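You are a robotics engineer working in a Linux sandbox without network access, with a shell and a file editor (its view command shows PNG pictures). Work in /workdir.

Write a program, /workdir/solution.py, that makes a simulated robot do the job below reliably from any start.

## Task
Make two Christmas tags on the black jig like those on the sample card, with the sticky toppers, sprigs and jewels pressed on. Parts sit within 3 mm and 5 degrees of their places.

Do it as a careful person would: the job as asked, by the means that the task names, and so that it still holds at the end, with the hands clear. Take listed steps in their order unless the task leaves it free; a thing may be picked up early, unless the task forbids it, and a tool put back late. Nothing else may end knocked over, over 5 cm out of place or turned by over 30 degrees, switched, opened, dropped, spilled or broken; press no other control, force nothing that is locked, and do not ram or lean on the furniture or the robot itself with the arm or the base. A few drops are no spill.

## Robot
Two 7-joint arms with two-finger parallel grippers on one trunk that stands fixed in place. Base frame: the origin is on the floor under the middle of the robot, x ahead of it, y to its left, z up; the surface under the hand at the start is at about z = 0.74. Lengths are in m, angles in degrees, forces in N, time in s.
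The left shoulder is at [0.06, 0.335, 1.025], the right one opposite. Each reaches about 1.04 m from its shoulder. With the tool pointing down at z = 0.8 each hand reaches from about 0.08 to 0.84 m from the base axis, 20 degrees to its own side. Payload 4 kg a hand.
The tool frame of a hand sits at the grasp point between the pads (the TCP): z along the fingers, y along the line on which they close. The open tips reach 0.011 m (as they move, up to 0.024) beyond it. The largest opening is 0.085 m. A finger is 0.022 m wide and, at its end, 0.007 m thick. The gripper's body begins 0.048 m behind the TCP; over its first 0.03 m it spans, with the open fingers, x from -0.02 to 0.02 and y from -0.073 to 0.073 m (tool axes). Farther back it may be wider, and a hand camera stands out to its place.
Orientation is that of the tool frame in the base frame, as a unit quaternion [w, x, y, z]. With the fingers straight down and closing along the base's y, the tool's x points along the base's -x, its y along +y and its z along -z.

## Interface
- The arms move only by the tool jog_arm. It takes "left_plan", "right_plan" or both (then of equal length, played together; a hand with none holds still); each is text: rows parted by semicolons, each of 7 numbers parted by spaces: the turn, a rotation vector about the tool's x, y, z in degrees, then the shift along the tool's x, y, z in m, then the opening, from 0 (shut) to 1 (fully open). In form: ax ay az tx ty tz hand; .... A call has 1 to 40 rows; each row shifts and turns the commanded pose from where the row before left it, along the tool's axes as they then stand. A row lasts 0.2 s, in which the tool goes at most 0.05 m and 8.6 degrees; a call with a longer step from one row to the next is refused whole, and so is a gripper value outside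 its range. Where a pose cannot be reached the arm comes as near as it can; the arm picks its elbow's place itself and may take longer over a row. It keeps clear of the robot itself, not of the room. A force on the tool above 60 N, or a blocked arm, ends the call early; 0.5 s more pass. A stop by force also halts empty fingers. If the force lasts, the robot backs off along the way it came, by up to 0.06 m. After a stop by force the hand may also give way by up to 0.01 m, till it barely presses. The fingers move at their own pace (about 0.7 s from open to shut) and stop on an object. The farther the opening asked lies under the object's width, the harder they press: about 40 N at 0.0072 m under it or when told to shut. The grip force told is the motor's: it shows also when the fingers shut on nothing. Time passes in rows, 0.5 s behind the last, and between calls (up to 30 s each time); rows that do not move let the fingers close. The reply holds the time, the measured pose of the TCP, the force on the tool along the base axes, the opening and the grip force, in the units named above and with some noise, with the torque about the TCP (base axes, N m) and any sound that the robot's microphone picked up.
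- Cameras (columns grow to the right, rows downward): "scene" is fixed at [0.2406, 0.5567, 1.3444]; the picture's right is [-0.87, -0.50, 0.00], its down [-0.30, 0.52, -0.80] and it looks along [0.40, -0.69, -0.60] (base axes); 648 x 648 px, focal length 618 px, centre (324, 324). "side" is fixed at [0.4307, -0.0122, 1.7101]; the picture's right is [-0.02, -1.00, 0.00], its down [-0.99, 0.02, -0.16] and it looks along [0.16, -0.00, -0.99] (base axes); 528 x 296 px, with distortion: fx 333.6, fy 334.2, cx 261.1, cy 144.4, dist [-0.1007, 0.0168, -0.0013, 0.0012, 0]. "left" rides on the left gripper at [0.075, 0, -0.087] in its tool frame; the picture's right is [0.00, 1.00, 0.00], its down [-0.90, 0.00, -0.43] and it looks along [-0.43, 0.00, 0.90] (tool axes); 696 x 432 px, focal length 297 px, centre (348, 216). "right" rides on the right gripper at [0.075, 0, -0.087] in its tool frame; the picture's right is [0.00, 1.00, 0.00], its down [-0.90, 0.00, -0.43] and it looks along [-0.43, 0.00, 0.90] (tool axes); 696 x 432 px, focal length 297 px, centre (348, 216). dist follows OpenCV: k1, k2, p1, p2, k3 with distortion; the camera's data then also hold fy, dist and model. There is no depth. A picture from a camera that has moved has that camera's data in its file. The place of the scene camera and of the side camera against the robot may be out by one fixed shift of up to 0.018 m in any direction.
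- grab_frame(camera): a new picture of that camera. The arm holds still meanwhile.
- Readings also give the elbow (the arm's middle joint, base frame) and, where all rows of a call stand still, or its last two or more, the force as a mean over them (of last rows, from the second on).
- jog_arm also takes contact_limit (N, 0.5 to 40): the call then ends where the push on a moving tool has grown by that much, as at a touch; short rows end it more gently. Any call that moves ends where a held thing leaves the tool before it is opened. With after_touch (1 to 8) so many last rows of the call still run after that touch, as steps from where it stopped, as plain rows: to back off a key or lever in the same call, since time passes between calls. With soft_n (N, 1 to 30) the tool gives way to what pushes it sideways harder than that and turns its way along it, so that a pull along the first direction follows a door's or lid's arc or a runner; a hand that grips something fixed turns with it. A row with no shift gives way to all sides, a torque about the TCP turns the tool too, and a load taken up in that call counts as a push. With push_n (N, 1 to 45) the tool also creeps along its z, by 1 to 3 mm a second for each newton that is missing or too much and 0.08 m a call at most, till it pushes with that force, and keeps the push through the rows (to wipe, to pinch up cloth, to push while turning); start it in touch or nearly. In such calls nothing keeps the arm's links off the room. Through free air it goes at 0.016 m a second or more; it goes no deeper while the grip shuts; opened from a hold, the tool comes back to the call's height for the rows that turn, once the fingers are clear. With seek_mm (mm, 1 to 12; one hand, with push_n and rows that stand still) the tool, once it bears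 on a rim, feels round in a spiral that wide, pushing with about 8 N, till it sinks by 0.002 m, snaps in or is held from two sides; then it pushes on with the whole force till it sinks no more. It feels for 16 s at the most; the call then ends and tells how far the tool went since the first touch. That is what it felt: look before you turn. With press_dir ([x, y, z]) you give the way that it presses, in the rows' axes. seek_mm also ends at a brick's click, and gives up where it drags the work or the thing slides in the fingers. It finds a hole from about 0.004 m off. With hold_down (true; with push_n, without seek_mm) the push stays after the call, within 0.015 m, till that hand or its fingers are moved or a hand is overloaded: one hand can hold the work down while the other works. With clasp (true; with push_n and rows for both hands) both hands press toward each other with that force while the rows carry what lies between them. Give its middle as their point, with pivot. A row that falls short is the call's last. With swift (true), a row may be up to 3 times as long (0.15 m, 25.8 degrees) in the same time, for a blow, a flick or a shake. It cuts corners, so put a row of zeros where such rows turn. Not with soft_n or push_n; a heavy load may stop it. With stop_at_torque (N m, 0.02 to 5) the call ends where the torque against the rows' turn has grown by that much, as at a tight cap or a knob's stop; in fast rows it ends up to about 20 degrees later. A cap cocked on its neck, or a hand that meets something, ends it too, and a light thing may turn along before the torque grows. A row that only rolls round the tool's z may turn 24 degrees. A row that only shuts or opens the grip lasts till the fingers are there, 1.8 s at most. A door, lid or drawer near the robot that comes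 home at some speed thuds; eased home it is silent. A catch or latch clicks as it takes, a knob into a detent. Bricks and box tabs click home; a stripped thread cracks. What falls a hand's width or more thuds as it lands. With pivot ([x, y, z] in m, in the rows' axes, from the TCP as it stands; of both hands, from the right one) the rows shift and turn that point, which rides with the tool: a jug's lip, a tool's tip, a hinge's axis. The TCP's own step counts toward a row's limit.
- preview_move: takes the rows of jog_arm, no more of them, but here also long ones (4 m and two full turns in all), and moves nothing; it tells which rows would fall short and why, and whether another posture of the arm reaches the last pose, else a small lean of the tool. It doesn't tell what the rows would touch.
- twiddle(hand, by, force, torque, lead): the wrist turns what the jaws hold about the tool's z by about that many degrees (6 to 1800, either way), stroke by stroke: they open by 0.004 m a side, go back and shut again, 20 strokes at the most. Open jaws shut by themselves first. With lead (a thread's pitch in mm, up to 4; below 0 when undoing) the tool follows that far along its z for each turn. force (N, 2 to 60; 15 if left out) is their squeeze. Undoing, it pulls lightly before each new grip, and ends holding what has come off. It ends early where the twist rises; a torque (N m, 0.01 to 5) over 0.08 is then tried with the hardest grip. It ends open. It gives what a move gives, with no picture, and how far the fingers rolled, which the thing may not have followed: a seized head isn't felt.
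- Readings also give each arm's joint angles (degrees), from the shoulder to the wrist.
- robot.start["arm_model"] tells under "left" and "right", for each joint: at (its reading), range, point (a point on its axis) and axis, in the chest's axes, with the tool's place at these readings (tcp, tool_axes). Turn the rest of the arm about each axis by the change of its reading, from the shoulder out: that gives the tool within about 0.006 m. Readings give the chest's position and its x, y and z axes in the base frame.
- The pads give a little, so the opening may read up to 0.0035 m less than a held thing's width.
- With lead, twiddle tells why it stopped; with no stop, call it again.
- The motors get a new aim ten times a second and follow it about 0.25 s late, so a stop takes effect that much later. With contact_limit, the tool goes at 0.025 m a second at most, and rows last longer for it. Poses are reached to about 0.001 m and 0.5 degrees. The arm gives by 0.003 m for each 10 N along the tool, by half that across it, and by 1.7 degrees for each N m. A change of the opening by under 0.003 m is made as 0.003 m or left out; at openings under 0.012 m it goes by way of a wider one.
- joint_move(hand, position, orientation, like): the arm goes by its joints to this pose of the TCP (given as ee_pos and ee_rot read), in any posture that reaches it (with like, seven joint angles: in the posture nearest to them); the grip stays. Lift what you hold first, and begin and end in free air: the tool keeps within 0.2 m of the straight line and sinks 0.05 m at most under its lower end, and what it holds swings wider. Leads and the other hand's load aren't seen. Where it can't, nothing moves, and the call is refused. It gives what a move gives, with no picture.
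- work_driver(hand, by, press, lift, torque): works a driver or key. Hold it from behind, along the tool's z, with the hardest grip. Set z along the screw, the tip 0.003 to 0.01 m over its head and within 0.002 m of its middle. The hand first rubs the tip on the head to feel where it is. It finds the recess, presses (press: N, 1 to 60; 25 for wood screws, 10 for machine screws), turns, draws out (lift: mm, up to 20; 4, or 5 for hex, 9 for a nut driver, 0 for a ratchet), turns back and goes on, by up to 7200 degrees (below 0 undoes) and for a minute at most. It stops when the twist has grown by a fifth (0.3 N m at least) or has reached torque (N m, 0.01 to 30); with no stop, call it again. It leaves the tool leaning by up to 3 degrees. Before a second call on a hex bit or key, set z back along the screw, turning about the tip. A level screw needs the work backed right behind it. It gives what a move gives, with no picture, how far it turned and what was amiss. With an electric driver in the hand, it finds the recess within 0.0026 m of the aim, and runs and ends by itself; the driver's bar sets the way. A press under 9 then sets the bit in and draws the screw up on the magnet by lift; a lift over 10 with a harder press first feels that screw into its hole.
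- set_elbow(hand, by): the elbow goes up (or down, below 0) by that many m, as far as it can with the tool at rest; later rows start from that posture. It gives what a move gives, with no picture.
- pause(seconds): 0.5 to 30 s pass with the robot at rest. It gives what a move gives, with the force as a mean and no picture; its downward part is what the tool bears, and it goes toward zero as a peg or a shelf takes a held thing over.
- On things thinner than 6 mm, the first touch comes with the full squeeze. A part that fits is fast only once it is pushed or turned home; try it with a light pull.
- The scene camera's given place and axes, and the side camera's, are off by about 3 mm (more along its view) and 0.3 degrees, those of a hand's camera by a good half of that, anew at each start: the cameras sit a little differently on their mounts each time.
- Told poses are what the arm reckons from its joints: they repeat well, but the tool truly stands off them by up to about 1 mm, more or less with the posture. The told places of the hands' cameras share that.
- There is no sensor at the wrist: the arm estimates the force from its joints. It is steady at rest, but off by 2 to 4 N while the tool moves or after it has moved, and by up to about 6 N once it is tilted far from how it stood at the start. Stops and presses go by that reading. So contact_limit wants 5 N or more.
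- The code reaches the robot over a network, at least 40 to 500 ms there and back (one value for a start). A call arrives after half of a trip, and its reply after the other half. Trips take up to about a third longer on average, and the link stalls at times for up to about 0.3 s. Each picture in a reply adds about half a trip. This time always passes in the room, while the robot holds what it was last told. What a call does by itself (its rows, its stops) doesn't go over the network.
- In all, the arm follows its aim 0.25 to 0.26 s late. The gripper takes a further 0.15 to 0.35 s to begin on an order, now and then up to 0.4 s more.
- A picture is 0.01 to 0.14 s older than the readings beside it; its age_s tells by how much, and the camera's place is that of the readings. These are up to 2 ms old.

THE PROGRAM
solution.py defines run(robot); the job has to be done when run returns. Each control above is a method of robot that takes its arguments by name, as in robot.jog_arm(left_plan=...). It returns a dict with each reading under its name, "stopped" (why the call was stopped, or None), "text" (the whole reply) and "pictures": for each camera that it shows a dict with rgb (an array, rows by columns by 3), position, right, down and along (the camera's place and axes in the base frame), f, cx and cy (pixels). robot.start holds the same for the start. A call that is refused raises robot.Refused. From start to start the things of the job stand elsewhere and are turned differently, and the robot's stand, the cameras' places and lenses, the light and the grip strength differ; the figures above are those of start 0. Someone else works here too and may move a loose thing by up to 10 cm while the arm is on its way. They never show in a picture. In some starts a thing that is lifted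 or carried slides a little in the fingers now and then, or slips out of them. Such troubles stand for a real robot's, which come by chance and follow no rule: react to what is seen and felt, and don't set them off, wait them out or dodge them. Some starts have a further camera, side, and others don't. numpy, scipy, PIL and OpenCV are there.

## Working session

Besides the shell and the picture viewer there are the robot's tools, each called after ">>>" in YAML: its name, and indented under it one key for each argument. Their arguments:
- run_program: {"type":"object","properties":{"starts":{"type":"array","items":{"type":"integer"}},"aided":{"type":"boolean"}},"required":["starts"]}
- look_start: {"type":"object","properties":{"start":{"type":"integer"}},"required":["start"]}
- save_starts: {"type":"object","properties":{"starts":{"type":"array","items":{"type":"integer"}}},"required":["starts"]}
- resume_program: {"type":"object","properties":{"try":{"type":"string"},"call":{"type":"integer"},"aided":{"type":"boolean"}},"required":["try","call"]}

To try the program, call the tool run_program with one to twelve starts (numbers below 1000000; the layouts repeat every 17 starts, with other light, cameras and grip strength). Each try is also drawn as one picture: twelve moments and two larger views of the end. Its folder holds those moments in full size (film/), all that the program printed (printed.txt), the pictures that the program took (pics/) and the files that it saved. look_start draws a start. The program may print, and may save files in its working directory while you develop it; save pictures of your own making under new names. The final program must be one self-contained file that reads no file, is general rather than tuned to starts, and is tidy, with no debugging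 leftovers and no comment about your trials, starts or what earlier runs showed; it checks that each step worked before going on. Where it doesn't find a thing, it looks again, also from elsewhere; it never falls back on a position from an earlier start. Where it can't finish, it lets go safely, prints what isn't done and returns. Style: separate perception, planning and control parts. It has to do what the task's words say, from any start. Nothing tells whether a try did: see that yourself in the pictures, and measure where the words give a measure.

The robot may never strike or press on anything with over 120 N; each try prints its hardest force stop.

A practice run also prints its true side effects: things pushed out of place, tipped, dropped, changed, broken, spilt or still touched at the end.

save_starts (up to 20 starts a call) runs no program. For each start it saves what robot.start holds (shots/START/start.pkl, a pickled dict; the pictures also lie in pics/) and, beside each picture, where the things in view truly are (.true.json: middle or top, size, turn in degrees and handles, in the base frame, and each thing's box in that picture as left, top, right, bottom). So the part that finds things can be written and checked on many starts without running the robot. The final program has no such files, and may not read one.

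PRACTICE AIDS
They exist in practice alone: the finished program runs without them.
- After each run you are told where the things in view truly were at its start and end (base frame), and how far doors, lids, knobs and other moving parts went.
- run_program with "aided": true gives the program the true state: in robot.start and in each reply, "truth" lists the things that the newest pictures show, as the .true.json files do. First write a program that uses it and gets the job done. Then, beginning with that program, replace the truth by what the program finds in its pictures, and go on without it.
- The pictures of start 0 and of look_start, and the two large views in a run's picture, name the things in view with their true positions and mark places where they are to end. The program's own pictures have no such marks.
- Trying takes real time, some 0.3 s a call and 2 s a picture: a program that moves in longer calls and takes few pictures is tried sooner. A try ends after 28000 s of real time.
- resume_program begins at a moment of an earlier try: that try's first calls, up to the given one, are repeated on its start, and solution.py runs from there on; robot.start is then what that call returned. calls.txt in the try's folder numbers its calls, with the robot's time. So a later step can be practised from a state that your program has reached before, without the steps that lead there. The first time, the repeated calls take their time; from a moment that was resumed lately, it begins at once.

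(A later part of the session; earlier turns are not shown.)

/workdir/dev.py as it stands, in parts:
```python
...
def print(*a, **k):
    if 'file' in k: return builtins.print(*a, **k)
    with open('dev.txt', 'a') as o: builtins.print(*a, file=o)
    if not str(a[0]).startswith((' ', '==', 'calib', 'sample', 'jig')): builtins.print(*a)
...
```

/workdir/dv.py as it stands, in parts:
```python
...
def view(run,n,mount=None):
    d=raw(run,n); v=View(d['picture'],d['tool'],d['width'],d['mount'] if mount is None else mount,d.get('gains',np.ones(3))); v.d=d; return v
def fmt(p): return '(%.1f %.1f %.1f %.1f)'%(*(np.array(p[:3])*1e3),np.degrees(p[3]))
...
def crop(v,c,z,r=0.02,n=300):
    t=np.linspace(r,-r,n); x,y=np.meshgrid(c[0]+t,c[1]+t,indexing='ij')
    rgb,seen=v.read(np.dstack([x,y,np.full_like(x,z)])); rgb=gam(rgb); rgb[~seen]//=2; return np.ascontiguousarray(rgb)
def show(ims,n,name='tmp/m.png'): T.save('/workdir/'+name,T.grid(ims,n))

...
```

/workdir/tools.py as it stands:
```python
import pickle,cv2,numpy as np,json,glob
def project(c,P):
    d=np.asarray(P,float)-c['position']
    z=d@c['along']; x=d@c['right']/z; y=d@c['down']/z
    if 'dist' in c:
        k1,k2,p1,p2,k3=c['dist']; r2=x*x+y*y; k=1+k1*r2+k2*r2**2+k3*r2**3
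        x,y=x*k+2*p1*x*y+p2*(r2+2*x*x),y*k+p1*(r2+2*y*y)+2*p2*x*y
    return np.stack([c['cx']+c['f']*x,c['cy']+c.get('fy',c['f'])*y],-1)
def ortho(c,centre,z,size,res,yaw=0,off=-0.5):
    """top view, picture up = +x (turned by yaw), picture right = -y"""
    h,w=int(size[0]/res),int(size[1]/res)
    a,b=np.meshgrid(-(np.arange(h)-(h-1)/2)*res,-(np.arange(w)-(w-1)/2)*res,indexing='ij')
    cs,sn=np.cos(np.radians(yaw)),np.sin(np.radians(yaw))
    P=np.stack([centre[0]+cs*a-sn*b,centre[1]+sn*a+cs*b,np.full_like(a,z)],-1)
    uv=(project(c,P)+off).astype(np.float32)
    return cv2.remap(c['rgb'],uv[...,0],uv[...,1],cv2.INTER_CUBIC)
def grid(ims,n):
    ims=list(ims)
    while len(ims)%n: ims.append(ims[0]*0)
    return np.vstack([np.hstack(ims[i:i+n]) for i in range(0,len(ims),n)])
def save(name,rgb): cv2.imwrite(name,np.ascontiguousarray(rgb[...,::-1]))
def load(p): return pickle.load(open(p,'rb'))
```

```bash
cd /workdir; cat dev.py; cat dv.py; cat tmp/ed.py; ls runs/054_start17 | head -30; grep -n "" runs/054_start17/dev.txt | head -120
```

```text
# ======== development logging (not part of the final program) ========
import pickle, builtins, time as _time
def print(*a, **k):
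    if 'file' in k: return builtins.print(*a, **k)
    with open('dev.txt', 'a') as o: builtins.print(*a, file=o)
    if not str(a[0]).startswith((' ', '==', 'calib', 'sample', 'jig')): builtins.print(*a)
def _f(p): return None if p is None else '(%.1f %.1f %.1f %.1f)' % (*(np.array(p[:3]) * 1e3), np.degrees(wrap(p[3])))
_STATE = {'n': 0, 'truth': None, 'tag': '', 'calls': 0, 'arms': {}}
_NAMES = {'berry sprig': 'berry', 'fir sprig': 'fir sprig', 'white topper': 'white joy', 'gold topper': 'gold joy', 'silver jewel': 'silver jewel', 'gold jewel': 'gold jewel', 'rainbow tag': 'thick rainbow', 'burgundy tag': 'thick burgundy'}
def _true(shape, pose):
    c = [t for t in _STATE['truth'] or [] if _NAMES.get(shape.name, '#') in t['name']]
    return min(c, key=lambda t: apart(t['centre'], pose)) if c else None
def _truth(shape, pose):
    t = _true(shape, pose)
    return 'TRUE %d %d z%d yaw %d tilt %s' % (round(t['centre'][0]*1e3), round(t['centre'][1]*1e3), round(t['foot_top_z'][0]*1e3), t['yaw'] + 90, t['tilt']) if t else ''
class _Robot:
    def __init__(s, r): s._r = r; s.start = r.start; s.Refused = r.Refused
    def __getattr__(s, k):
        f = getattr(s._r, k)
        def g(**a):
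            r = f(**a)
            _STATE['calls'] += 1
            h = 'left' if 'left_plan' in a or a.get('hand') == 'left' else 'right'
            if k in ('jog_arm', 'joint_move'):
                rows = a.get(h + '_plan', '').split(';')
                tot = np.array([[float(x) for x in row.split()] for row in rows]).sum(0)[3:6] * 1e3 if k == 'jog_arm' else np.zeros(3)
                with open('log.txt', 'a') as o: print(_STATE['calls'], r['clock'], h, len(rows), 'G' if 'contact_limit' in a else '-', tot.round(1).tolist(), r[h + '_ee_pos'], 'F', r[h + '_wrist_force'], 'w', r[h + '_grip_width'], r[h + '_grip_force'], (r['stopped'] or '')[:90], file=o)
            if k == 'grab_frame': _STATE['truth'] = r.get('truth')
            elif k == 'preview_move':
                if 'fall short' in r['text']: print('      preview:', r['text'][:160].replace('\n', ' '))
            elif r.get('stopped') and 'as much as was asked' not in r['stopped']: print('      STOP call %d t=%s' % (_STATE['calls'], r['clock']), r[h + '_ee_pos'], r['stopped'][:100])
            return r
        return g
def _wrap(cls, name, after):
    f = getattr(cls, name)
    def g(self, *a, **k):
        r = f(self, *a, **k); after(self, r, *a, **k); return r
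    setattr(cls, name, g)
def _look2(self):
    picture = dict(self.robot.grab_frame(camera=self.name)["pictures"][self.name])
    picture["position"] = np.array(picture["position"]) - self.height_error * UP
    import inspect as _i
    who = [f.function for f in _i.stack()[1:3] if f.function not in ('look_from',)][0]
    _STATE['n'] += 1
    small = dict(picture); small['rgb'] = cv2.imencode('.png', picture['rgb'])[1]
    pickle.dump(dict(picture=small, tool=self.tool, width=self.width, mount=self.mount_error, gains=self.gains, truth=_STATE['truth'], who=who, task=_STATE['tag'], side=self.side, call=_STATE['calls']), open('v%03d_%s.pkl' % (_STATE['n'], who), 'wb'))
    return View(picture, self.tool, self.width, self.mount_error, self.gains)
Arm.look = _look2
_wrap(Job, 'find_fixture', lambda s, r, sh, sp: print(sh.name, _f(r)))
_wrap(Job, 'calibrate', lambda s, r, a: print('calib', a.name, 'h %.1f' % (a.height_error * 1e3), 'mount', (a.mount_error * 1e3).round(1), 'gains', a.gains.round(2), 'jig', _f(s.jig), 't', a.reading['clock']))
_wrap(Job, 'read_sample', lambda s, r, t: print('sample v%d' % _STATE['n'], ' '.join('%s(%.1f %.1f %.1f)' % (k.part.shape.name[:6], *k.place[:2] * 1e3, np.degrees(k.place[3])) for k in s.tasks if k.base and k.base.part is t)))
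_wrap(Job, 'approach', lambda s, r, a, t, v, g: print('   approach v%d' % _STATE['n'], _f(g), '->', r and '%s grip %s pitch %.0f spin %.0f off %.1f gap %.1f' % (_f(r[0]), _f(r[1].grip.pose), np.degrees(r[1].grip.pitch), np.degrees(r[1].spin), np.hypot(*r[1].offset[:2]) * 1e3, r[1].gap * 1e3), _truth(t.part.shape, g)))
_wrap(Arm, 'grasp', lambda s, r, w: print('   grasp', r, 'call', _STATE['calls'], 'want %.1f got %.1f force %s' % (w * 1e3, s.width * 1e3, s.reading[s.name + '_grip_force']), 'at', _f(s.pose)))
_VAR = {}
_bd = Arm.bear_down
def _bd2(self, z, force):
    f0, c0 = np.array(self.reading[self.name + '_wrist_force']), _STATE['calls']; _bd(self, z, force)
    print('   press F', (np.array(self.reading[self.name + '_wrist_force']) - f0).round(1), 'calls', _STATE['calls'] - c0, 'dz %.1f' % ((self.pose[2] - z) * 1e3), _f(self.pose), 'pitch %.0f w %.1f' % (np.degrees(self.pitch), self.width * 1e3), 'call', _STATE['calls'])
Arm.bear_down = _bd2
_sf = share_followed
def share_followed(shape, pose, a, b):
    r = _sf(shape, pose, a, b); t = _true(shape, pose)
    stuck = t and (t['foot_top_z'][0] > .7595 or t['tilt'] > 2)
    print(('%s CLING' % shape.name if r >= .4 or stuck else '   ') + ' followed v%d %.2f' % (_STATE['n'], r), _truth(shape, pose))
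    return r
_wrap(Job, 'seize', lambda s, r, a, t, p, plan: print('   seized clear %.1f pitch %.0f' % (plan.grip.clearance * 1e3, np.degrees(plan.grip.pitch))))
_wrap(Job, 'inspect', lambda s, r, t: print('   inspect', r, 'call', _STATE['calls']) if not r else None)
_track, _tri, _held = track, triangulate, track_held
def track(shape, view, guess, **k):
    p, q = _track(shape, view, guess, **k)
    extra = ' freez %.1f' % ((refine(shape, [view], p, 0.4 * MM, free_height=True)[2] - p[2]) * 1e3) if isinstance(shape, Tag) else ''
    print('      track v%d' % _STATE['n'], shape.name, 'rel', _f(relative(guess, p)), 'abs', _f(p), 'q %.2f' % q + extra, _truth(shape, p))
    return p, q
def track_held(shape, view, gripped, yaw, floor):
    p, q = _held(shape, view, gripped, yaw, floor)
    print('      held v%d' % _STATE['n'], 'slide', _f(relative(np.r_[gripped[:3], yaw], p + [0, 0, 0, yaw - gripped[3]])), 'abs', _f(p), 'q %.2f' % q, _truth(shape, p))
    return p, q
def triangulate(shape, s):
    p = _tri(shape, s); print('      tri', _f(p), 'q', ['%.2f' % shape.quality(v, p) for v, _ in s]); return p
_feel = Arm.feel_down
def _feel2(self, z, **k):
    r = _feel(self, z, **k)
    if r: print('      touch (to %.1f)' % (z * 1e3), _f(self.pose), self.reading[self.name + '_wrist_force'])
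    return r
Arm.feel_down = _feel2
_co = Job.advance
def _co2(self, task):
    _STATE['tag'] = str(task); print('==', task, 'PRESS' if task.laid else 'LAY', task.failures, _f(self.target(task)), 't', max(a.reading['clock'] for a in self.arms.values()), 'cpu %.0f' % _time.process_time(), 'call', _STATE['calls']); _co(self, task)
Job.advance = _co2
def run(robot):
    job = Job(_Robot(robot)); job.run()
    pickle.dump([(str(t), t.place, t.pose) for t in job.tasks], open('tasks.pkl', 'wb'))
    print('END t', max(a.reading['clock'] for a in job.arms.values()), 'cpu %.0f' % _time.process_time(), 'call', _STATE['calls'])
    if robot.start.get('truth') is not None: final_check(job)
def final_check(job):
    """Measure the placed parts against the sample's true layout, then stand each tag on edge."""
    robot, arms = job.robot._r, job.arms
    SAMPLE = {'gold joy': [(-4.2, .3, -1.2)], 'gold jewel': [(31.2, 14.1, 0), (-29, -17.2, 0), (-40.9, 6.1, 0)], 'white joy': [(-4.2, 0, 0)], 'berry': [(-40.8, 8.3, 0)], 'fir sprig': [(30.7, 3.2, 8.2)], 'silver jewel': [(-30.8, -18, 0)]}
    Arm.feel_down = _feel
    for task in job.tasks:
        if task.base or not task.done: continue
        side = job.side_of(task.pose); arm = job.arm(side); pose = task.pose
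        def state():
            ts = robot.grab_frame(camera=arm.name)['truth']
            tag = min((t for t in ts if 'thick' in t['name']), key=lambda t: np.linalg.norm(np.array(t['centre']) - arm.tool[0]))
            return tag, [t for t in ts if any(k in t['name'] for k in SAMPLE) and np.linalg.norm(np.array(t['centre']) - tag['centre']) < .05]
        tcp = np.r_[pose[:2], .756 - .005 + tip_reach(.058), pose[3]]
        arm.travel(tcp + [0, 0, .04, 0], .066); tag, before = state()
        tp = lambda t: np.r_[t['centre'], np.radians(t['yaw'] + 90)]
        out = []
        for t in before:
            r = relative(tp(tag), tp(t)); key = [k for k in SAMPLE if k in t['name']][0]
            w = min(SAMPLE[key], key=lambda w: apart(w, r * 1e3))
            out.append('%s %.1f%s%s' % (key[:6], apart(w, r * 1e3), '' if 'jewel' in key else '/%.0f' % (np.degrees(r[3]) - w[2]), ' TILT%d' % t['tilt'] if t['tilt'] > 1 else ''))
        print('FINAL', tag['name'], 'z', tag['foot_top_z'], ', '.join(out))
        arm.feel_down(tcp[2], step=.003); arm.settle(tcp, .0007); arm.grasp(.058)
        local = lambda t: (np.array(t['centre']) - arm.tool[0]) @ arm.tool[1]
        mine = [k for k in job.tasks if k.base is task and k.pose is not None]
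        was = [local(min(before, key=lambda t: apart(t['centre'], k.pose))) - local(tag) for k in mine]
        try:
            arm.move((tcp + [0, 0, .02, 0], 0), step=.004)
            arm.move((np.array([.55, side * .2, .95, 0]), 0), step=.02)
            arm.move((np.array([.62, side * .2, .95, 0]), np.radians(80)), step=.02)
            arm.reading = robot.pause(seconds=1); tag, after = state()
            print('BONDS tilt', tag['tilt'], ', '.join('%s %s' % (k.part.shape.name[:6], 'ok' if any(np.linalg.norm(local(t) - local(tag) - w) < .004 for t in after) else 'LOST') for k, w in zip(mine, was)))
            arm.move((np.array([.55, side * .2, .95, 0]), 0), step=.02)
            arm.move((np.array([.40, side * .15, .80, 0]), 0), step=.02); arm.set_down(); arm.release()
        except Trouble as e: print('BONDS test broke off:', e); arm.release()
        arm.park()
import sys,glob,pickle; sys.path.insert(0,'/workdir')
from main import *
import tools as T
def raw(run,n):
    f=glob.glob(f'/workdir/runs/{run}*/v{n:03d}_*.pkl')[0] if isinstance(n,int) else n
    d=pickle.load(open(f,'rb')); d['picture']['rgb']=cv2.imdecode(d['picture']['rgb'],1); return d
def view(run,n,mount=None):
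    d=raw(run,n); v=View(d['picture'],d['tool'],d['width'],d['mount'] if mount is None else mount,d.get('gains',np.ones(3))); v.d=d; return v
def fmt(p): return '(%.1f %.1f %.1f %.1f)'%(*(np.array(p[:3])*1e3),np.degrees(p[3]))
def gam(im,g=0.7): return (255*(np.clip(im,0,255)/255)**g).astype(np.uint8)
def crop(v,c,z,r=0.02,n=300):
    t=np.linspace(r,-r,n); x,y=np.meshgrid(c[0]+t,c[1]+t,indexing='ij')
    rgb,seen=v.read(np.dstack([x,y,np.full_like(x,z)])); rgb=gam(rgb); rgb[~seen]//=2; return np.ascontiguousarray(rgb)
def show(ims,n,name='tmp/m.png'): T.save('/workdir/'+name,T.grid(ims,n))

NAMES={'berry sprig': 'berry', 'fir sprig': 'fir sprig', 'white topper': 'white joy', 'gold topper': 'gold joy', 'silver jewel': 'silver jewel', 'gold jewel': 'gold jewel', 'rainbow tag': 'thick rainbow', 'burgundy tag': 'thick burgundy'}
SH={s.name:s for s in LOOSE_SHAPES}
def files(run,who=''): return sorted(glob.glob(f'/workdir/runs/{run}*/v???_{who}*.pkl'))
def shape_of(d): return SH[d['task'].split(' on ')[0]]
def trues(d,shape):
    return [(np.r_[t['centre'][:2],t['centre'][2]-shape.height/2,np.radians(t['yaw']+90)],t) for t in d['truth'] or [] if NAMES[shape.name] in t['name']]
def nearest(d,shape,p):
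    c=trues(d,shape); return min(c,key=lambda t:apart(t[0],p)) if c else (None,None)
def sub(f,a,b):
    f='/workdir/src/'+f; s=open(f).read(); assert s.count(a)==1,(f,a,s.count(a)); open(f,'w').write(s.replace(a,b))
def between(f,a,b,new):
    f='/workdir/src/'+f; s=open(f).read(); assert s.count(a)==1,(f,a,s.count(a)); i=s.index(a); j=s.index(b,i+1) if b else len(s); open(f,'w').write(s[:i]+new+s[j:])
calls.txt
dev.txt
film
film.png
log.txt
pics
printed.txt
solution.py
tasks.pkl
v001_find_fixture.pkl
v002_find_fixture.pkl
v003_calibrate.pkl
v004_calibrate.pkl
v005_read_sample.pkl
v006_read_sample.pkl
v007_read_sample.pkl
v008_calibrate.pkl
v009_calibrate.pkl
v010_read_sample.pkl
v011_read_sample.pkl
v012_read_sample.pkl
v013_sightings.pkl
v014_approach.pkl
v015_approach.pkl
v016_sight_in_hand.pkl
v017_sight_in_hand.pkl
v018_place_views.pkl
v019_sightings.pkl
v020_approach.pkl
v021_approach.pkl
1:jig (576.9 -22.5 740.0 -0.1)
2:sample card (737.8 -22.4 740.0 -0.1)
3:      touch (to 760.0) (576.6 -65.4 779.9 -0.0) [-0.5, -1.5, 1.0]
4:      touch (to 774.4) (576.7 -65.6 780.1 -0.0) [0.4, -0.3, 1.4]
5:      track v3 jig rel (0.1 0.1 0.0 0.1) abs (577.0 -22.4 740.0 -0.1) q 0.99 
6:      track v4 jig rel (-3.3 -5.0 0.0 0.0) abs (573.5 -27.5 740.0 -0.1) q 0.86 
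7:calib right h 0.1 mount [ 2.9 -2.3 -2.4] gains [0.98 1.   1.02] jig (575.1 -24.8 740.0 -0.0) t 29.2
8:sample v7 gold t(-4.3 0.3 -1.2) gold j(31.1 14.1 0.0) gold j(-40.9 5.9 0.0) gold j(-28.9 -17.4 0.0)
9:      touch (to 760.0) (575.0 17.7 780.7 0.0) [-2.0, 0.7, 0.9]
10:      touch (to 775.1) (574.7 17.6 780.8 0.0) [-2.6, 0.7, 1.1]
11:      track v8 jig rel (1.0 0.5 0.0 0.1) abs (576.1 -24.3 740.0 0.0) q 0.90 
12:      track v9 jig rel (-1.0 -1.5 0.0 0.0) abs (574.1 -26.3 740.0 -0.0) q 0.98 
13:calib left h 0.8 mount [ 0.5 -1.   0.7] gains [1.   0.99 1.01] jig (574.7 -25.3 740.0 -0.0) t 66.0
14:sample v12 berry (-40.8 8.3 -0.0) fir sp(30.7 3.2 7.8) white (-4.2 0.0 -0.2) silver(-30.8 -18.0 0.0)
15:== burgundy tag LAY 0 (574.6 -68.3 756.0 -0.0) t 77.1 cpu 16 call 39
16:      tri (695.9 -261.8 761.4 -8.1) q ['0.91', '0.97']
17:   approach v15 (695.6 -261.2 762.0 -8.3) -> (695.6 -261.9 762.0 -8.2) grip (0.0 0.0 13.4 0.0) pitch 0 spin 0 off 0.0 gap 3.5 TRUE 695 -261 z762 yaw -8 tilt 0
18:   grasp True call 53 want 58.0 got 58.1 force 18.9 at (695.4 -261.7 775.4 -8.6)
19:   seized clear -6.0 pitch 0
20:      held v16 slide (-0.1 -0.1 0.0 -0.4) abs (574.6 -68.5 766.3 -0.5) q 0.97 TRUE 574 -68 z766 yaw 0 tilt 0
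21:      touch (to 763.4) (575.0 -68.2 769.3 -0.0) [-0.2, 0.6, 1.5]
22:      held v17 slide (-0.1 0.2 0.0 -0.2) abs (575.2 -68.2 755.9 0.2) q 0.93 TRUE 575 -68 z756 yaw 0 tilt 0
23:      track v18 burgundy tag rel (0.7 0.2 0.0 0.0) abs (575.3 -68.1 756.0 0.0) q 0.97 freez 0.0 TRUE 575 -68 z756 yaw 0 tilt 0
24:== rainbow tag LAY 0 (574.7 17.7 756.0 -0.0) t 122.9 cpu 25 call 62
25:      tri (722.0 191.2 762.3 -1.2) q ['0.89', '0.98']
26:   approach v21 (721.5 191.0 762.0 -1.1) -> (722.0 191.2 762.0 -1.1) grip (0.0 0.0 13.4 0.0) pitch 0 spin 0 off 0.0 gap 3.5 TRUE 722 191 z762 yaw -1 tilt 0
27:   grasp True call 75 want 58.0 got 57.7 force 18.9 at (722.1 191.1 775.7 -1.3)
28:   seized clear -5.7 pitch 0
29:      held v22 slide (0.6 0.0 0.0 -0.1) abs (575.5 18.5 766.3 -0.1) q 0.96 TRUE 575 19 z766 yaw 0 tilt 1
30:      touch (to 763.7) (574.4 17.6 769.7 0.2) [-1.9, -0.2, 0.6]
31:      held v23 slide (0.8 0.0 0.0 0.0) abs (575.1 17.7 756.0 0.4) q 0.96 TRUE 574 18 z756 yaw 0 tilt 1
32:      track v24 rainbow tag rel (0.2 -0.4 0.0 0.4) abs (574.9 17.3 756.0 0.4) q 0.99 freez 1.7 TRUE 574 18 z756 yaw 0 tilt 0
33:== gold topper on the burgundy tag LAY 0 (571.0 -67.8 758.0 -1.2) t 164.8 cpu 33 call 87
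34:      tri (550.9 -208.1 763.0 -9.2) q ['0.80', '0.79']
35:   approach v27 (552.4 -207.5 762.0 -9.3) -> (551.3 -208.1 762.0 -9.3) grip (10.0 -4.0 23.6 0.0) pitch 0 spin 0 off 0.0 gap 3.5 TRUE 552 -208 z762 yaw -8 tilt 0
36:   grasp True call 104 want 39.5 got 40.7 force 19.3 at (560.5 -213.1 786.1 -9.8)
37:   seized clear 1.6 pitch 0
38:      track v28 burgundy tag rel (0.7 0.0 0.0 0.2) abs (575.3 -68.2 756.0 0.2) q 0.93 freez -0.1 TRUE 575 -68 z756 yaw 0 tilt 0
39:      held v28 slide (0.1 0.2 0.0 -0.2) abs (571.4 -66.7 769.3 -1.2) q 0.68 TRUE 572 -66 z769 yaw 0 tilt 0
40:      touch (to 776.1) (580.7 -71.6 782.0 -1.0) [-0.7, -0.6, 1.3]
41:      track v29 burgundy tag rel (0.6 0.3 0.0 0.3) abs (575.2 -68.0 756.0 0.3) q 0.91 freez -0.3 TRUE 575 -68 z756 yaw 0 tilt 0
42:      held v29 slide (0.1 0.3 0.0 -0.3) abs (570.9 -67.8 757.9 -0.9) q 0.69 TRUE 571 -68 z758 yaw 1 tilt 0
43:      track v30 burgundy tag rel (1.5 0.4 0.0 -0.5) abs (576.2 -67.9 756.0 -0.5) q 0.96 freez -0.3 TRUE 576 -68 z756 yaw 0 tilt 0
44:      track v30 gold topper rel (-0.0 0.2 0.0 0.4) abs (571.9 -67.4 758.0 -1.2) q 0.84 TRUE 572 -67 z758 yaw 0 tilt 0
45:== berry sprig on the rainbow tag LAY 0 (534.0 25.3 758.0 0.4) t 211.6 cpu 42 call 121
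46:      tri (700.3 119.2 762.0 -1.1) q ['0.90', '0.84']
47:   approach v33 (700.2 119.3 762.0 -1.1) -> (700.2 119.1 762.0 -0.8) grip (-0.0 -2.0 25.2 90.0) pitch 0 spin 0 off 0.0 gap 3.5 TRUE 700 119 z762 yaw -1 tilt 0
48:   grasp True call 133 want 15.2 got 15.2 force 19.0 at (700.1 117.2 787.3 89.1)
49:   seized clear 1.2 pitch 0
50:      track v34 rainbow tag rel (-0.6 0.3 0.0 0.3) abs (574.1 18.0 756.0 0.3) q 0.95 freez 0.7 TRUE 574 18 z756 yaw 0 tilt 0
51:      held v34 slide (-0.5 -0.1 0.0 0.2) abs (533.9 24.6 768.7 0.4) q 0.57 TRUE 534 25 z769 yaw 0 tilt 1
52:      touch (to 777.3) (532.9 24.6 782.8 89.7) [-2.8, -0.4, 1.0]
53:      track v35 rainbow tag rel (-0.2 -0.0 0.0 0.6) abs (574.5 17.7 756.0 0.6) q 0.96 freez 1.0 TRUE 574 18 z756 yaw 0 tilt 0
54:      held v35 slide (-0.2 -0.2 0.0 0.0) abs (533.2 26.4 757.5 -0.2) q 0.55 TRUE 533 27 z758 yaw 0 tilt 0
55:      track v36 rainbow tag rel (0.1 -0.5 0.0 0.5) abs (574.8 17.2 756.0 0.5) q 0.97 freez 1.4 TRUE 574 18 z756 yaw 1 tilt 0
56:      track v36 berry sprig rel (-0.1 0.6 0.0 -0.4) abs (533.8 25.7 758.0 0.1) q 0.91 TRUE 533 27 z758 yaw 0 tilt 0
57:== fir sprig on the rainbow tag LAY 0 (605.4 20.7 758.0 8.4) t 256.1 cpu 52 call 150
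58:      tri (755.4 118.3 762.0 -1.3) q ['0.83', '0.81']
59:   approach v39 (754.8 119.0 762.0 -1.0) -> (755.5 118.3 762.0 -1.3) grip (-1.2 0.0 25.0 0.0) pitch 3 spin 0 off 0.0 gap 3.5 TRUE 755 119 z762 yaw -1 tilt 0
60:   grasp True call 165 want 32.8 got 33.7 force 19.1 at (754.4 118.1 787.1 -1.5)
61:   seized clear 1.2 pitch 3
62:      track v40 rainbow tag rel (0.2 -0.2 0.0 0.4) abs (574.9 17.5 756.0 0.3) q 0.95 freez 0.7 TRUE 574 18 z756 yaw 1 tilt 0
63:      held v40 slide (-0.1 0.1 0.0 0.2) abs (605.0 21.5 769.1 8.9) q 0.78 TRUE 605 22 z769 yaw 9 tilt 0
64:      touch (to 777.1) (604.5 20.4 782.8 7.6) [-1.6, 0.3, 1.6]
65:      track v41 rainbow tag rel (0.2 -0.3 0.0 0.4) abs (574.9 17.4 756.0 0.4) q 0.99 freez 0.5 TRUE 574 18 z756 yaw 1 tilt 0
66:      held v41 slide (-0.2 -0.3 0.0 0.2) abs (605.4 20.4 757.7 8.0) q 0.79 TRUE 605 21 z758 yaw 8 tilt 0
67:      track v42 rainbow tag rel (0.1 -0.3 0.0 0.5) abs (574.8 17.4 756.0 0.5) q 0.98 freez 1.2 TRUE 574 18 z756 yaw 1 tilt 0
68:      track v42 fir sprig rel (-0.3 -0.5 0.0 -0.4) abs (605.3 20.3 758.0 7.9) q 0.88 TRUE 605 21 z758 yaw 8 tilt 0
69:== white topper on the rainbow tag LAY 0 (570.5 17.4 758.0 0.3) t 301.0 cpu 62 call 182
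70:      tri (571.2 161.0 761.4 -1.3) q ['0.86', '0.71']
71:   approach v45 (571.1 161.0 762.0 -1.4) -> (570.9 161.1 762.0 -1.3) grip (10.0 -4.1 23.5 0.0) pitch 0 spin 0 off 0.0 gap 3.5 TRUE 571 161 z762 yaw -1 tilt 0
72:   grasp True call 198 want 40.1 got 40.3 force 18.9 at (581.2 156.3 785.0 -1.3)
73:   seized clear 0.6 pitch 0
74:      track v46 rainbow tag rel (-0.2 -0.5 0.0 0.5) abs (574.5 17.2 756.0 0.5) q 0.97 freez 0.7 TRUE 574 18 z756 yaw 1 tilt 0
75:      held v46 slide (0.0 -0.5 0.0 -0.1) abs (570.4 16.6 768.3 0.1) q 0.56 TRUE 570 17 z768 yaw 0 tilt 0
76:      touch (to 775.0) (581.6 13.3 781.0 0.2) [-1.9, 0.7, 0.5]
77:      track v47 rainbow tag rel (0.2 -0.5 0.0 0.5) abs (574.9 17.2 756.0 0.5) q 0.97 freez 0.4 TRUE 574 18 z756 yaw 1 tilt 0
78:      held v47 slide (0.3 -0.5 0.0 -0.1) abs (571.4 17.3 758.0 0.1) q 0.56 TRUE 571 18 z758 yaw 0 tilt 0
79:      track v48 rainbow tag rel (0.7 -0.3 0.0 0.6) abs (575.3 17.4 756.0 0.6) q 0.98 freez 1.2 TRUE 574 18 z756 yaw 1 tilt 0
80:      track v48 white topper rel (0.7 -0.0 0.0 -0.4) abs (571.8 17.4 758.0 -0.1) q 0.90 TRUE 571 18 z758 yaw 0 tilt 0
81:== gold jewel on the burgundy tag LAY 0 (607.4 -54.0 758.0 -0.5) t 343.9 cpu 72 call 213
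82:      tri (632.7 -179.1 760.6 -9.3) q ['0.97', '0.52']
83:   approach v51 (632.1 -179.7 762.0 -9.3) -> (631.8 -178.7 762.0 -9.3) grip (0.0 0.0 25.3 -18.0) pitch 0 spin 0 off 0.0 gap 3.5 TRUE 631 -179 z762 yaw -8 tilt 0
84:   grasp True call 225 want 11.9 got 11.5 force 16.5 at (631.8 -178.6 787.5 -27.7)
85:   seized clear 1.3 pitch 0
86:      track v52 burgundy tag rel (1.3 0.9 0.0 -0.3) abs (575.9 -67.4 756.0 -0.3) q 0.91 freez -0.6 TRUE 576 -68 z756 yaw 0 tilt 0
87:      held v52 slide (0.1 -0.2 0.0 0.0) abs (608.6 -53.5 768.7 -1.1) q 0.76 TRUE 608 -53 z769 yaw 0 tilt 0
88:      touch (to 777.5) (607.3 -53.2 783.0 -18.6) [-1.4, -0.1, 1.9]
89:      track v53 burgundy tag rel (1.7 0.7 0.0 -0.4) abs (576.3 -67.6 756.0 -0.4) q 0.97 freez -0.2 TRUE 576 -68 z756 yaw 0 tilt 0
90:      held v53 slide (0.7 0.0 0.0 0.0) abs (607.9 -53.5 757.5 -0.3) q 0.70 TRUE 607 -53 z758 yaw 1 tilt 0
91:      track v54 burgundy tag rel (0.8 -0.8 0.0 -0.3) abs (575.5 -69.1 756.0 -0.3) q 0.94 freez -0.6 TRUE 575 -69 z756 yaw 0 tilt 0
92:      track v54 gold jewel rel (0.2 1.1 0.0 0.0) abs (606.9 -54.1 758.0 -0.3) q 0.78 TRUE 606 -54 z758 yaw 1 tilt 0
93:== gold jewel on the burgundy tag LAY 0 (534.6 -63.0 758.0 -0.3) t 382.4 cpu 81 call 236
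94:      tri (742.4 -193.2 758.8 -9.3) q ['0.84', '0.56']
95:   approach v57 (741.1 -194.3 762.0 -9.3) -> (741.1 -194.7 762.0 -9.3) grip (0.0 -0.0 25.3 18.0) pitch 0 spin 0 off 0.0 gap 3.5 TRUE 740 -194 z762 yaw -8 tilt 0
96:   grasp True call 248 want 11.9 got 11.5 force 16.2 at (741.8 -194.8 787.6 8.9)
97:   seized clear 1.4 pitch 0
98:      track v58 burgundy tag rel (0.8 -1.1 0.0 -0.5) abs (575.4 -69.4 756.0 -0.6) q 0.97 freez -0.1 TRUE 575 -69 z756 yaw 0 tilt 0
99:      held v58 slide (-0.3 -0.2 0.0 0.0) abs (534.5 -63.3 768.1 -0.3) q 0.62 TRUE 534 -63 z768 yaw 1 tilt 0
100:      touch (to 777.6) (535.5 -63.1 783.3 17.5) [0.1, -0.9, 1.7]
101:      track v59 burgundy tag rel (0.8 -1.1 0.0 -0.7) abs (575.4 -69.4 756.0 -0.7) q 0.95 freez -0.9 TRUE 575 -69 z756 yaw 0 tilt 0
102:      held v59 slide (0.4 -0.2 0.0 0.0) abs (535.3 -63.2 757.7 -0.7) q 0.75 TRUE 534 -63 z758 yaw 0 tilt 0
103:      track v60 burgundy tag rel (0.8 -0.7 0.0 -0.2) abs (575.5 -68.9 756.0 -0.2) q 0.95 freez -0.2 TRUE 575 -69 z756 yaw 0 tilt 0
104:      track v60 gold jewel rel (0.4 -0.2 0.0 0.0) abs (535.1 -63.1 758.0 -0.2) q 0.80 TRUE 535 -63 z758 yaw 0 tilt 0
105:== gold jewel on the burgundy tag LAY 0 (546.5 -86.2 758.0 -0.2) t 419.8 cpu 92 call 258
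106:      tri (686.8 -186.7 760.5 -9.3) q ['0.91', '0.62']
107:   approach v63 (686.3 -187.4 762.0 -9.3) -> (686.1 -188.0 762.0 -9.3) grip (-1.9 -0.6 25.3 18.0) pitch 0 spin 0 off 0.0 gap 3.5 TRUE 686 -187 z762 yaw -8 tilt 0
108:   grasp True call 269 want 11.9 got 11.5 force 16.4 at (684.2 -188.2 787.4 8.7)
109:   seized clear 1.2 pitch 0
110:      STOP call 270 t=445.3 [0.5867, -0.1177, 0.8023] stopped in row 8 (right hand): the held thing left the tool; the commanded pose is now the measured 
111:gold jewel on the burgundy tag: it slipped from the fingers
112:== gold jewel on the burgundy tag LAY 1 (546.5 -86.2 758.0 -0.2) t 447.5 cpu 101 call 272
113:      track v64 burgundy tag rel (0.8 -0.7 0.0 -0.5) abs (575.4 -68.9 756.0 -0.5) q 0.94 freez 0.0 TRUE 575 -69 z756 yaw 0 tilt 0
114:      track v64 gold jewel rel (2.1 -5.6 0.0 0.0) abs (548.4 -91.7 758.0 -0.5) q 0.00 TRUE 535 -63 z758 yaw 0 tilt 0
115:      track v65 burgundy tag rel (0.7 -0.0 0.0 0.2) abs (575.3 -68.3 756.0 0.2) q 0.95 freez -0.2 TRUE 575 -69 z756 yaw 0 tilt 0
116:      track v65 gold jewel rel (2.0 -3.8 0.0 0.0) abs (548.6 -89.6 758.0 0.2) q 0.00 TRUE 535 -63 z758 yaw 0 tilt 0
117:      track v66 burgundy tag rel (0.8 -0.7 0.0 -0.0) abs (575.4 -68.9 756.0 -0.1) q 0.97 freez 0.0 TRUE 575 -69 z756 yaw 0 tilt 0
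118:      track v66 gold jewel rel (1.9 -4.4 0.0 0.0) abs (548.4 -90.7 758.0 -0.1) q 0.00 TRUE 535 -63 z758 yaw 0 tilt 0
119:      track v67 burgundy tag rel (0.6 -0.6 0.0 -0.0) abs (575.2 -68.9 756.0 -0.1) q 0.96 freez -0.5 TRUE 575 -69 z756 yaw 0 tilt 0
120:      track v67 gold jewel rel (3.0 -4.4 0.0 0.0) abs (549.3 -90.6 758.0 -0.1) q 0.00 TRUE 535 -63 z758 yaw 0 tilt 0
```

```bash
cd /workdir; sed -n 120,165p runs/054_start17/dev.txt; cat > tmp/u1.py <<'E'
from dv import *
ims=[]
for n in range(64,76):
    v=view('054_start17',n)
    ts=[t for t in v.d['truth'] if 'gold jewel' in t['name'] and t['tilt']>90]
    print(n,v.d['who'],[(t['centre'],t['tilt'],t['foot_top_z']) for t in ts], fmt(np.r_[v.origin,0]))
    if ts: ims.append(crop(v,ts[0]['centre'],ts[0]['centre'][2],0.015,300))
show(ims,4)
E
./py tmp/u1.py
```

```text
      track v67 gold jewel rel (3.0 -4.4 0.0 0.0) abs (549.3 -90.6 758.0 -0.1) q 0.00 TRUE 535 -63 z758 yaw 0 tilt 0
   inspect False call 280
      tri (615.0 -159.8 755.0 -9.3) q ['0.69', '0.70']
   approach v70 (623.0 -163.4 740.0 -9.3) -> (615.0 -159.8 755.0 -9.3) grip (-0.0 0.0 25.3 27.0) pitch 0 spin 0 off 0.0 gap 3.5 TRUE 614 -160 z754 yaw 213 tilt 180
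      touch (to 774.3) (615.0 -159.4 779.8 17.9) [-0.7, -1.0, 2.1]
   grasp True call 294 want 12.0 got 11.5 force 16.9 at (615.1 -159.7 781.7 17.9)
   seized clear 1.7 pitch 0
      track v71 burgundy tag rel (0.6 -1.1 0.0 -0.4) abs (575.2 -69.4 756.0 -0.4) q 0.99 freez 0.6 TRUE 575 -69 z756 yaw 0 tilt 0
      held v71 slide (-0.6 -0.4 0.0 0.0) abs (546.0 -86.8 768.9 -0.5) q 0.25 TRUE 545 -87 z767 yaw 222 tilt 180
      touch (to 777.9) (546.1 -86.2 785.5 26.6) [-0.8, -0.5, 1.6]
      track v72 burgundy tag rel (0.7 -1.0 0.0 -0.5) abs (575.3 -69.3 756.0 -0.5) q 0.99 freez 0.4 TRUE 575 -69 z756 yaw 0 tilt 0
      held v72 slide (-0.3 0.1 0.0 0.0) abs (545.7 -86.4 759.6 -0.6) q 0.26 TRUE 545 -87 z758 yaw 222 tilt 180
      track v73 burgundy tag rel (0.8 -0.8 0.0 -0.4) abs (575.5 -69.1 756.0 -0.5) q 0.91 freez 0.0 TRUE 575 -69 z756 yaw 0 tilt 0
      track v73 gold jewel rel (-0.6 -0.7 0.0 0.0) abs (545.9 -87.0 758.0 -0.5) q 1.00 TRUE 545 -87 z758 yaw 222 tilt 180
== silver jewel on the rainbow tag LAY 0 (544.7 -1.0 758.0 0.6) t 507.3 cpu 113 call 310
      tri (645.7 119.2 761.6 -1.3) q ['1.00', '1.00']
   approach v76 (645.1 119.4 762.0 -1.3) -> (645.6 119.3 762.0 -1.3) grip (0.0 0.0 25.3 126.0) pitch 0 spin 252 off 0.7 gap 3.5 TRUE 645 119 z762 yaw -1 tilt 0
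   grasp True call 326 want 11.9 got 11.5 force 16.2 at (645.8 119.1 788.0 16.3)
   seized clear 1.8 pitch 0
      track v77 rainbow tag rel (-0.4 -0.2 0.0 1.2) abs (574.2 17.5 756.0 1.2) q 0.98 freez 0.6 TRUE 574 18 z756 yaw 1 tilt 0
      held v77 slide (-0.8 -0.5 0.0 0.0) abs (545.1 -0.7 769.0 0.7) q 0.82 TRUE 545 -1 z769 yaw 109 tilt 1
      touch (to 778.0) (542.6 -1.0 783.8 126.8) [-3.6, -0.4, 0.7]
      track v78 rainbow tag rel (-0.8 -0.1 0.0 1.2) abs (573.8 17.6 756.0 1.1) q 0.99 freez 0.3 TRUE 574 18 z756 yaw 1 tilt 0
      held v78 slide (-0.6 -0.5 0.0 0.0) abs (543.2 -1.4 757.8 1.2) q 0.87 TRUE 543 -1 z758 yaw 109 tilt 0
      track v79 rainbow tag rel (-0.1 -0.5 0.0 0.5) abs (574.6 17.2 756.0 0.5) q 0.99 freez 1.3 TRUE 574 18 z756 yaw 1 tilt 0
      track v79 silver jewel rel (-0.3 -0.8 0.0 0.0) abs (543.7 -1.9 758.0 0.5) q 0.94 TRUE 543 -1 z758 yaw 109 tilt 0
== silver jewel on the rainbow tag PRESS 0 (543.9 -1.1 758.0 0.5) t 558.4 cpu 122 call 343
      track v80 silver jewel rel (-0.3 1.0 0.0 0.0) abs (543.3 -0.9 758.0 0.5) q 1.00 TRUE 543 -1 z758 yaw 109 tilt 0
   press F [ 1.3 -1.   5. ] calls 2 dz -2.3 (543.0 -1.3 785.2 120.7) pitch -0 w 10.7 call 350
    followed v82 0.25 TRUE 543 0 z758 yaw 109 tilt 0
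      track v83 silver jewel rel (-0.3 0.9 0.0 0.0) abs (543.0 -0.0 758.0 0.5) q 1.00 TRUE 543 0 z758 yaw 109 tilt 0
      track v84 rainbow tag rel (0.2 0.2 0.0 -0.2) abs (574.9 17.9 756.0 -0.2) q 0.94 freez 1.5 TRUE 574 19 z756 yaw 0 tilt 0
      track v84 silver jewel rel (-0.2 -0.8 0.0 0.0) abs (543.8 -0.9 758.0 -0.2) q 0.94 TRUE 543 0 z758 yaw 109 tilt 0
== white topper on the rainbow tag PRESS 0 (570.7 17.9 758.0 -0.4) t 583.3 cpu 123 call 358
      track v85 white topper rel (-0.4 0.6 0.0 -0.7) abs (571.4 18.0 758.0 -0.7) q 0.74 TRUE 571 19 z758 yaw -1 tilt 0
   press F [-2.1  0.6  6.3] calls 2 dz -0.6 (570.9 17.9 786.8 -0.7) pitch -0 w 0.0 call 368
    followed v87 0.12 TRUE 571 19 z758 yaw -1 tilt 0
      track v88 white topper rel (-0.1 0.6 0.0 0.0) abs (571.3 18.6 758.0 -0.7) q 0.75 TRUE 571 19 z758 yaw -1 tilt 0
      track v89 rainbow tag rel (0.2 0.6 0.0 -0.2) abs (574.9 18.3 756.0 -0.2) q 0.98 freez 0.9 TRUE 574 19 z756 yaw 0 tilt 0
      track v89 white topper rel (0.7 0.0 0.0 -0.3) abs (571.3 18.3 758.0 -0.7) q 0.91 TRUE 571 19 z758 yaw -1 tilt 0
== fir sprig on the rainbow tag PRESS 0 (605.6 21.4 758.0 7.6) t 604.3 cpu 124 call 376
      track v90 fir sprig rel (-0.1 1.2 0.0 -0.9) abs (605.0 21.5 758.0 7.1) q 0.88 TRUE 605 21 z758 yaw 7 tilt 0
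   press F [1.  1.5 5. ] calls 1 dz -0.4 (605.1 21.6 786.6 97.2) pitch -0 w 0.0 call 385
fir sprig CLING followed v92 1.00 TRUE 605 21 z762 yaw 7 tilt 3
   press F [-0.3 -0.6  8.6] calls 1 dz -0.3 (604.7 21.6 786.7 96.6) pitch -0 w 0.0 call 391
    followed v94 0.12 TRUE 605 21 z758 yaw 7 tilt 0
64 place_views [([0.614, -0.16, 0.757], 180, [0.754, 0.76])] (513.4 -78.7 915.6 0.0)
65 place_views [([0.614, -0.16, 0.757], 180, [0.754, 0.76])] (558.7 -0.8 915.4 0.0)
66 place_views [([0.614, -0.16, 0.757], 180, [0.754, 0.76])] (513.4 -49.1 915.4 0.0)
67 place_views [([0.614, -0.16, 0.757], 180, [0.754, 0.76])] (607.4 -76.4 915.3 0.0)
68 sightings [([0.614, -0.16, 0.757], 180, [0.754, 0.76])] (509.7 -119.0 940.8 0.0)
69 approach [([0.614, -0.16, 0.757], 180, [0.754, 0.76])] (532.9 -135.6 919.7 0.0)
70 approach [([0.614, -0.16, 0.757], 180, [0.754, 0.76])] (550.3 -189.1 898.0 0.0)
71 sight_in_hand [([0.545, -0.087, 0.77], 180, [0.767, 0.774])] (478.8 -122.4 885.6 0.0)
72 sight_in_hand [([0.545, -0.087, 0.761], 180, [0.758, 0.764])] (478.6 -122.3 876.1 0.0)
73 place_views [([0.545, -0.087, 0.761], 180, [0.758, 0.764])] (512.9 -79.6 914.8 0.0)
74 sightings [([0.545, -0.087, 0.761], 180, [0.758, 0.764])] (614.7 91.5 979.2 0.0)
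75 approach [([0.545, -0.087, 0.761], 180, [0.758, 0.764])] (558.0 151.0 918.0 0.0)
```

View /workdir/tmp/m.png

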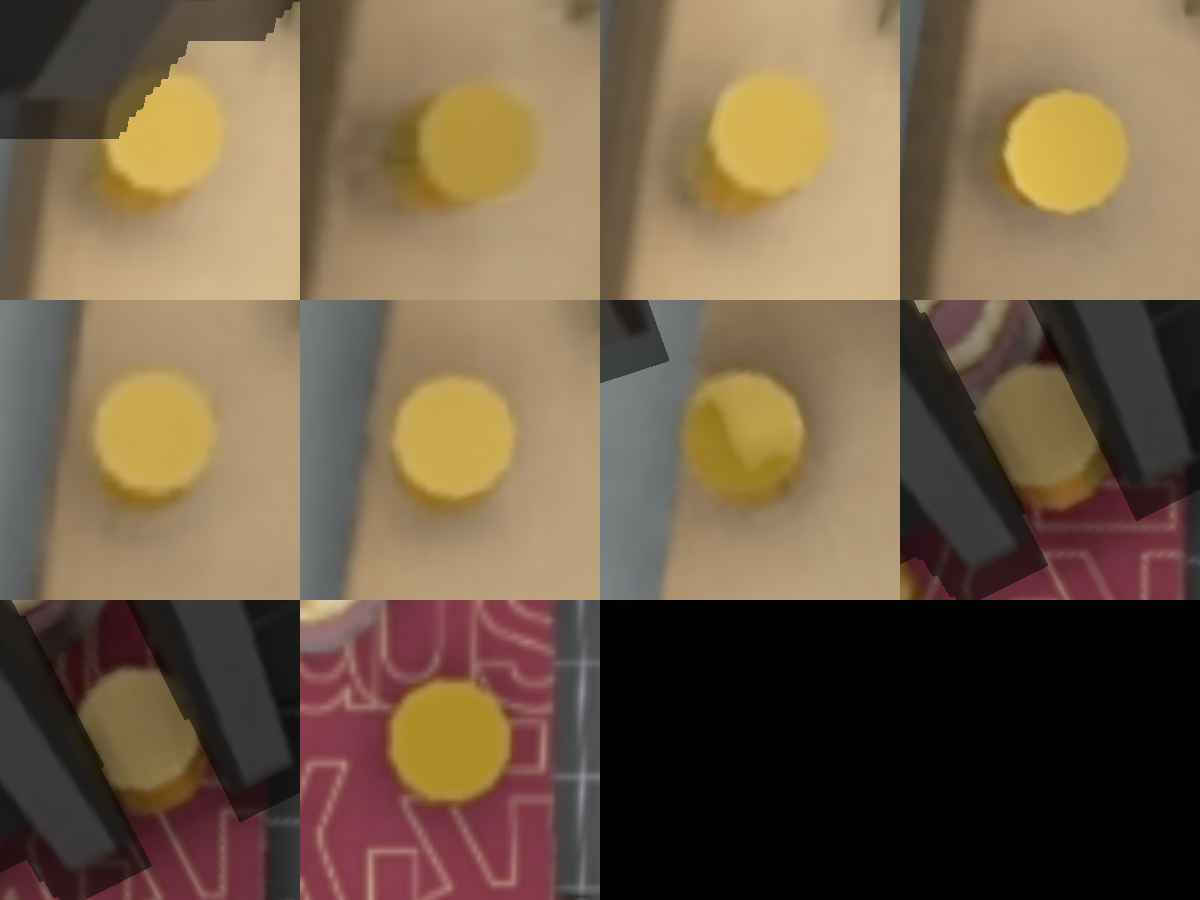

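```bash
cd /workdir; ls runs | tr '\n' ' '; echo; grep -H "slipped\|left the tool" runs/*/dev.txt | cut -c1-170
```

```text
002_start0 003_start0 004_start11 005_start11 006_start11 007_start0 008_start0 009_start1 009_start2 009_start3 009_start4 010_start4 011_start4 012_start1 012_start3 013_start1 013_start3 014_start1 015_start1 016_start1 017_start1 018_start1 019_start1 020_start1 021_start1 022_start1 022_start3 023_start1 024_start1 025_start1 026_start1 027_start1 028_start1 029_start1 030_start3 031_start3 032_start3 033_start3 034_start3 035_start3 036_start3 037_start3 038_start3 039_start10 039_start5 039_start6 039_start7 039_start8 039_start9 040_start3 041_start13 041_start5 041_start7 041_start8 042_start5 043_start5 044_start5 045_start5 046_start5 047_start5 048_start5 049_start5 049_start8 050_start5 051_start5 052_start5 053_start5 054_start17 054_start18 054_start19 054_start20 054_start21 054_start22 054_start23 054_start26 
runs/041_start13/dev.txt:      STOP call 144 t=246.1 [0.6929, 0.0367, 0.8035] stopped in row 4 (left hand): the held thing left the tool; the commanded pose is now the me
runs/041_start13/dev.txt:berry sprig on the rainbow tag: it slipped from the fingers
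runs/041_start13/dev.txt:      STOP call 355 t=572.9 [0.645, -0.0502, 0.7906] stopped in row 8 (left hand): the held thing left the tool; the commanded pose is now the me
runs/041_start5/dev.txt:      STOP call 146 t=271.8 [0.4835, 0.0757, 0.8152] stopped in row 3 (left hand): the held thing left the tool; the commanded pose is now the mea
runs/041_start5/dev.txt:berry sprig on the rainbow tag: the left arm did not get there (stopped in row 3 (left hand): the held thing left the tool; the commanded pose is 
runs/054_start17/dev.txt:      STOP call 270 t=445.3 [0.5867, -0.1177, 0.8023] stopped in row 8 (right hand): the held thing left the tool; the commanded pose is now the 
runs/054_start17/dev.txt:gold jewel on the burgundy tag: it slipped from the fingers
```

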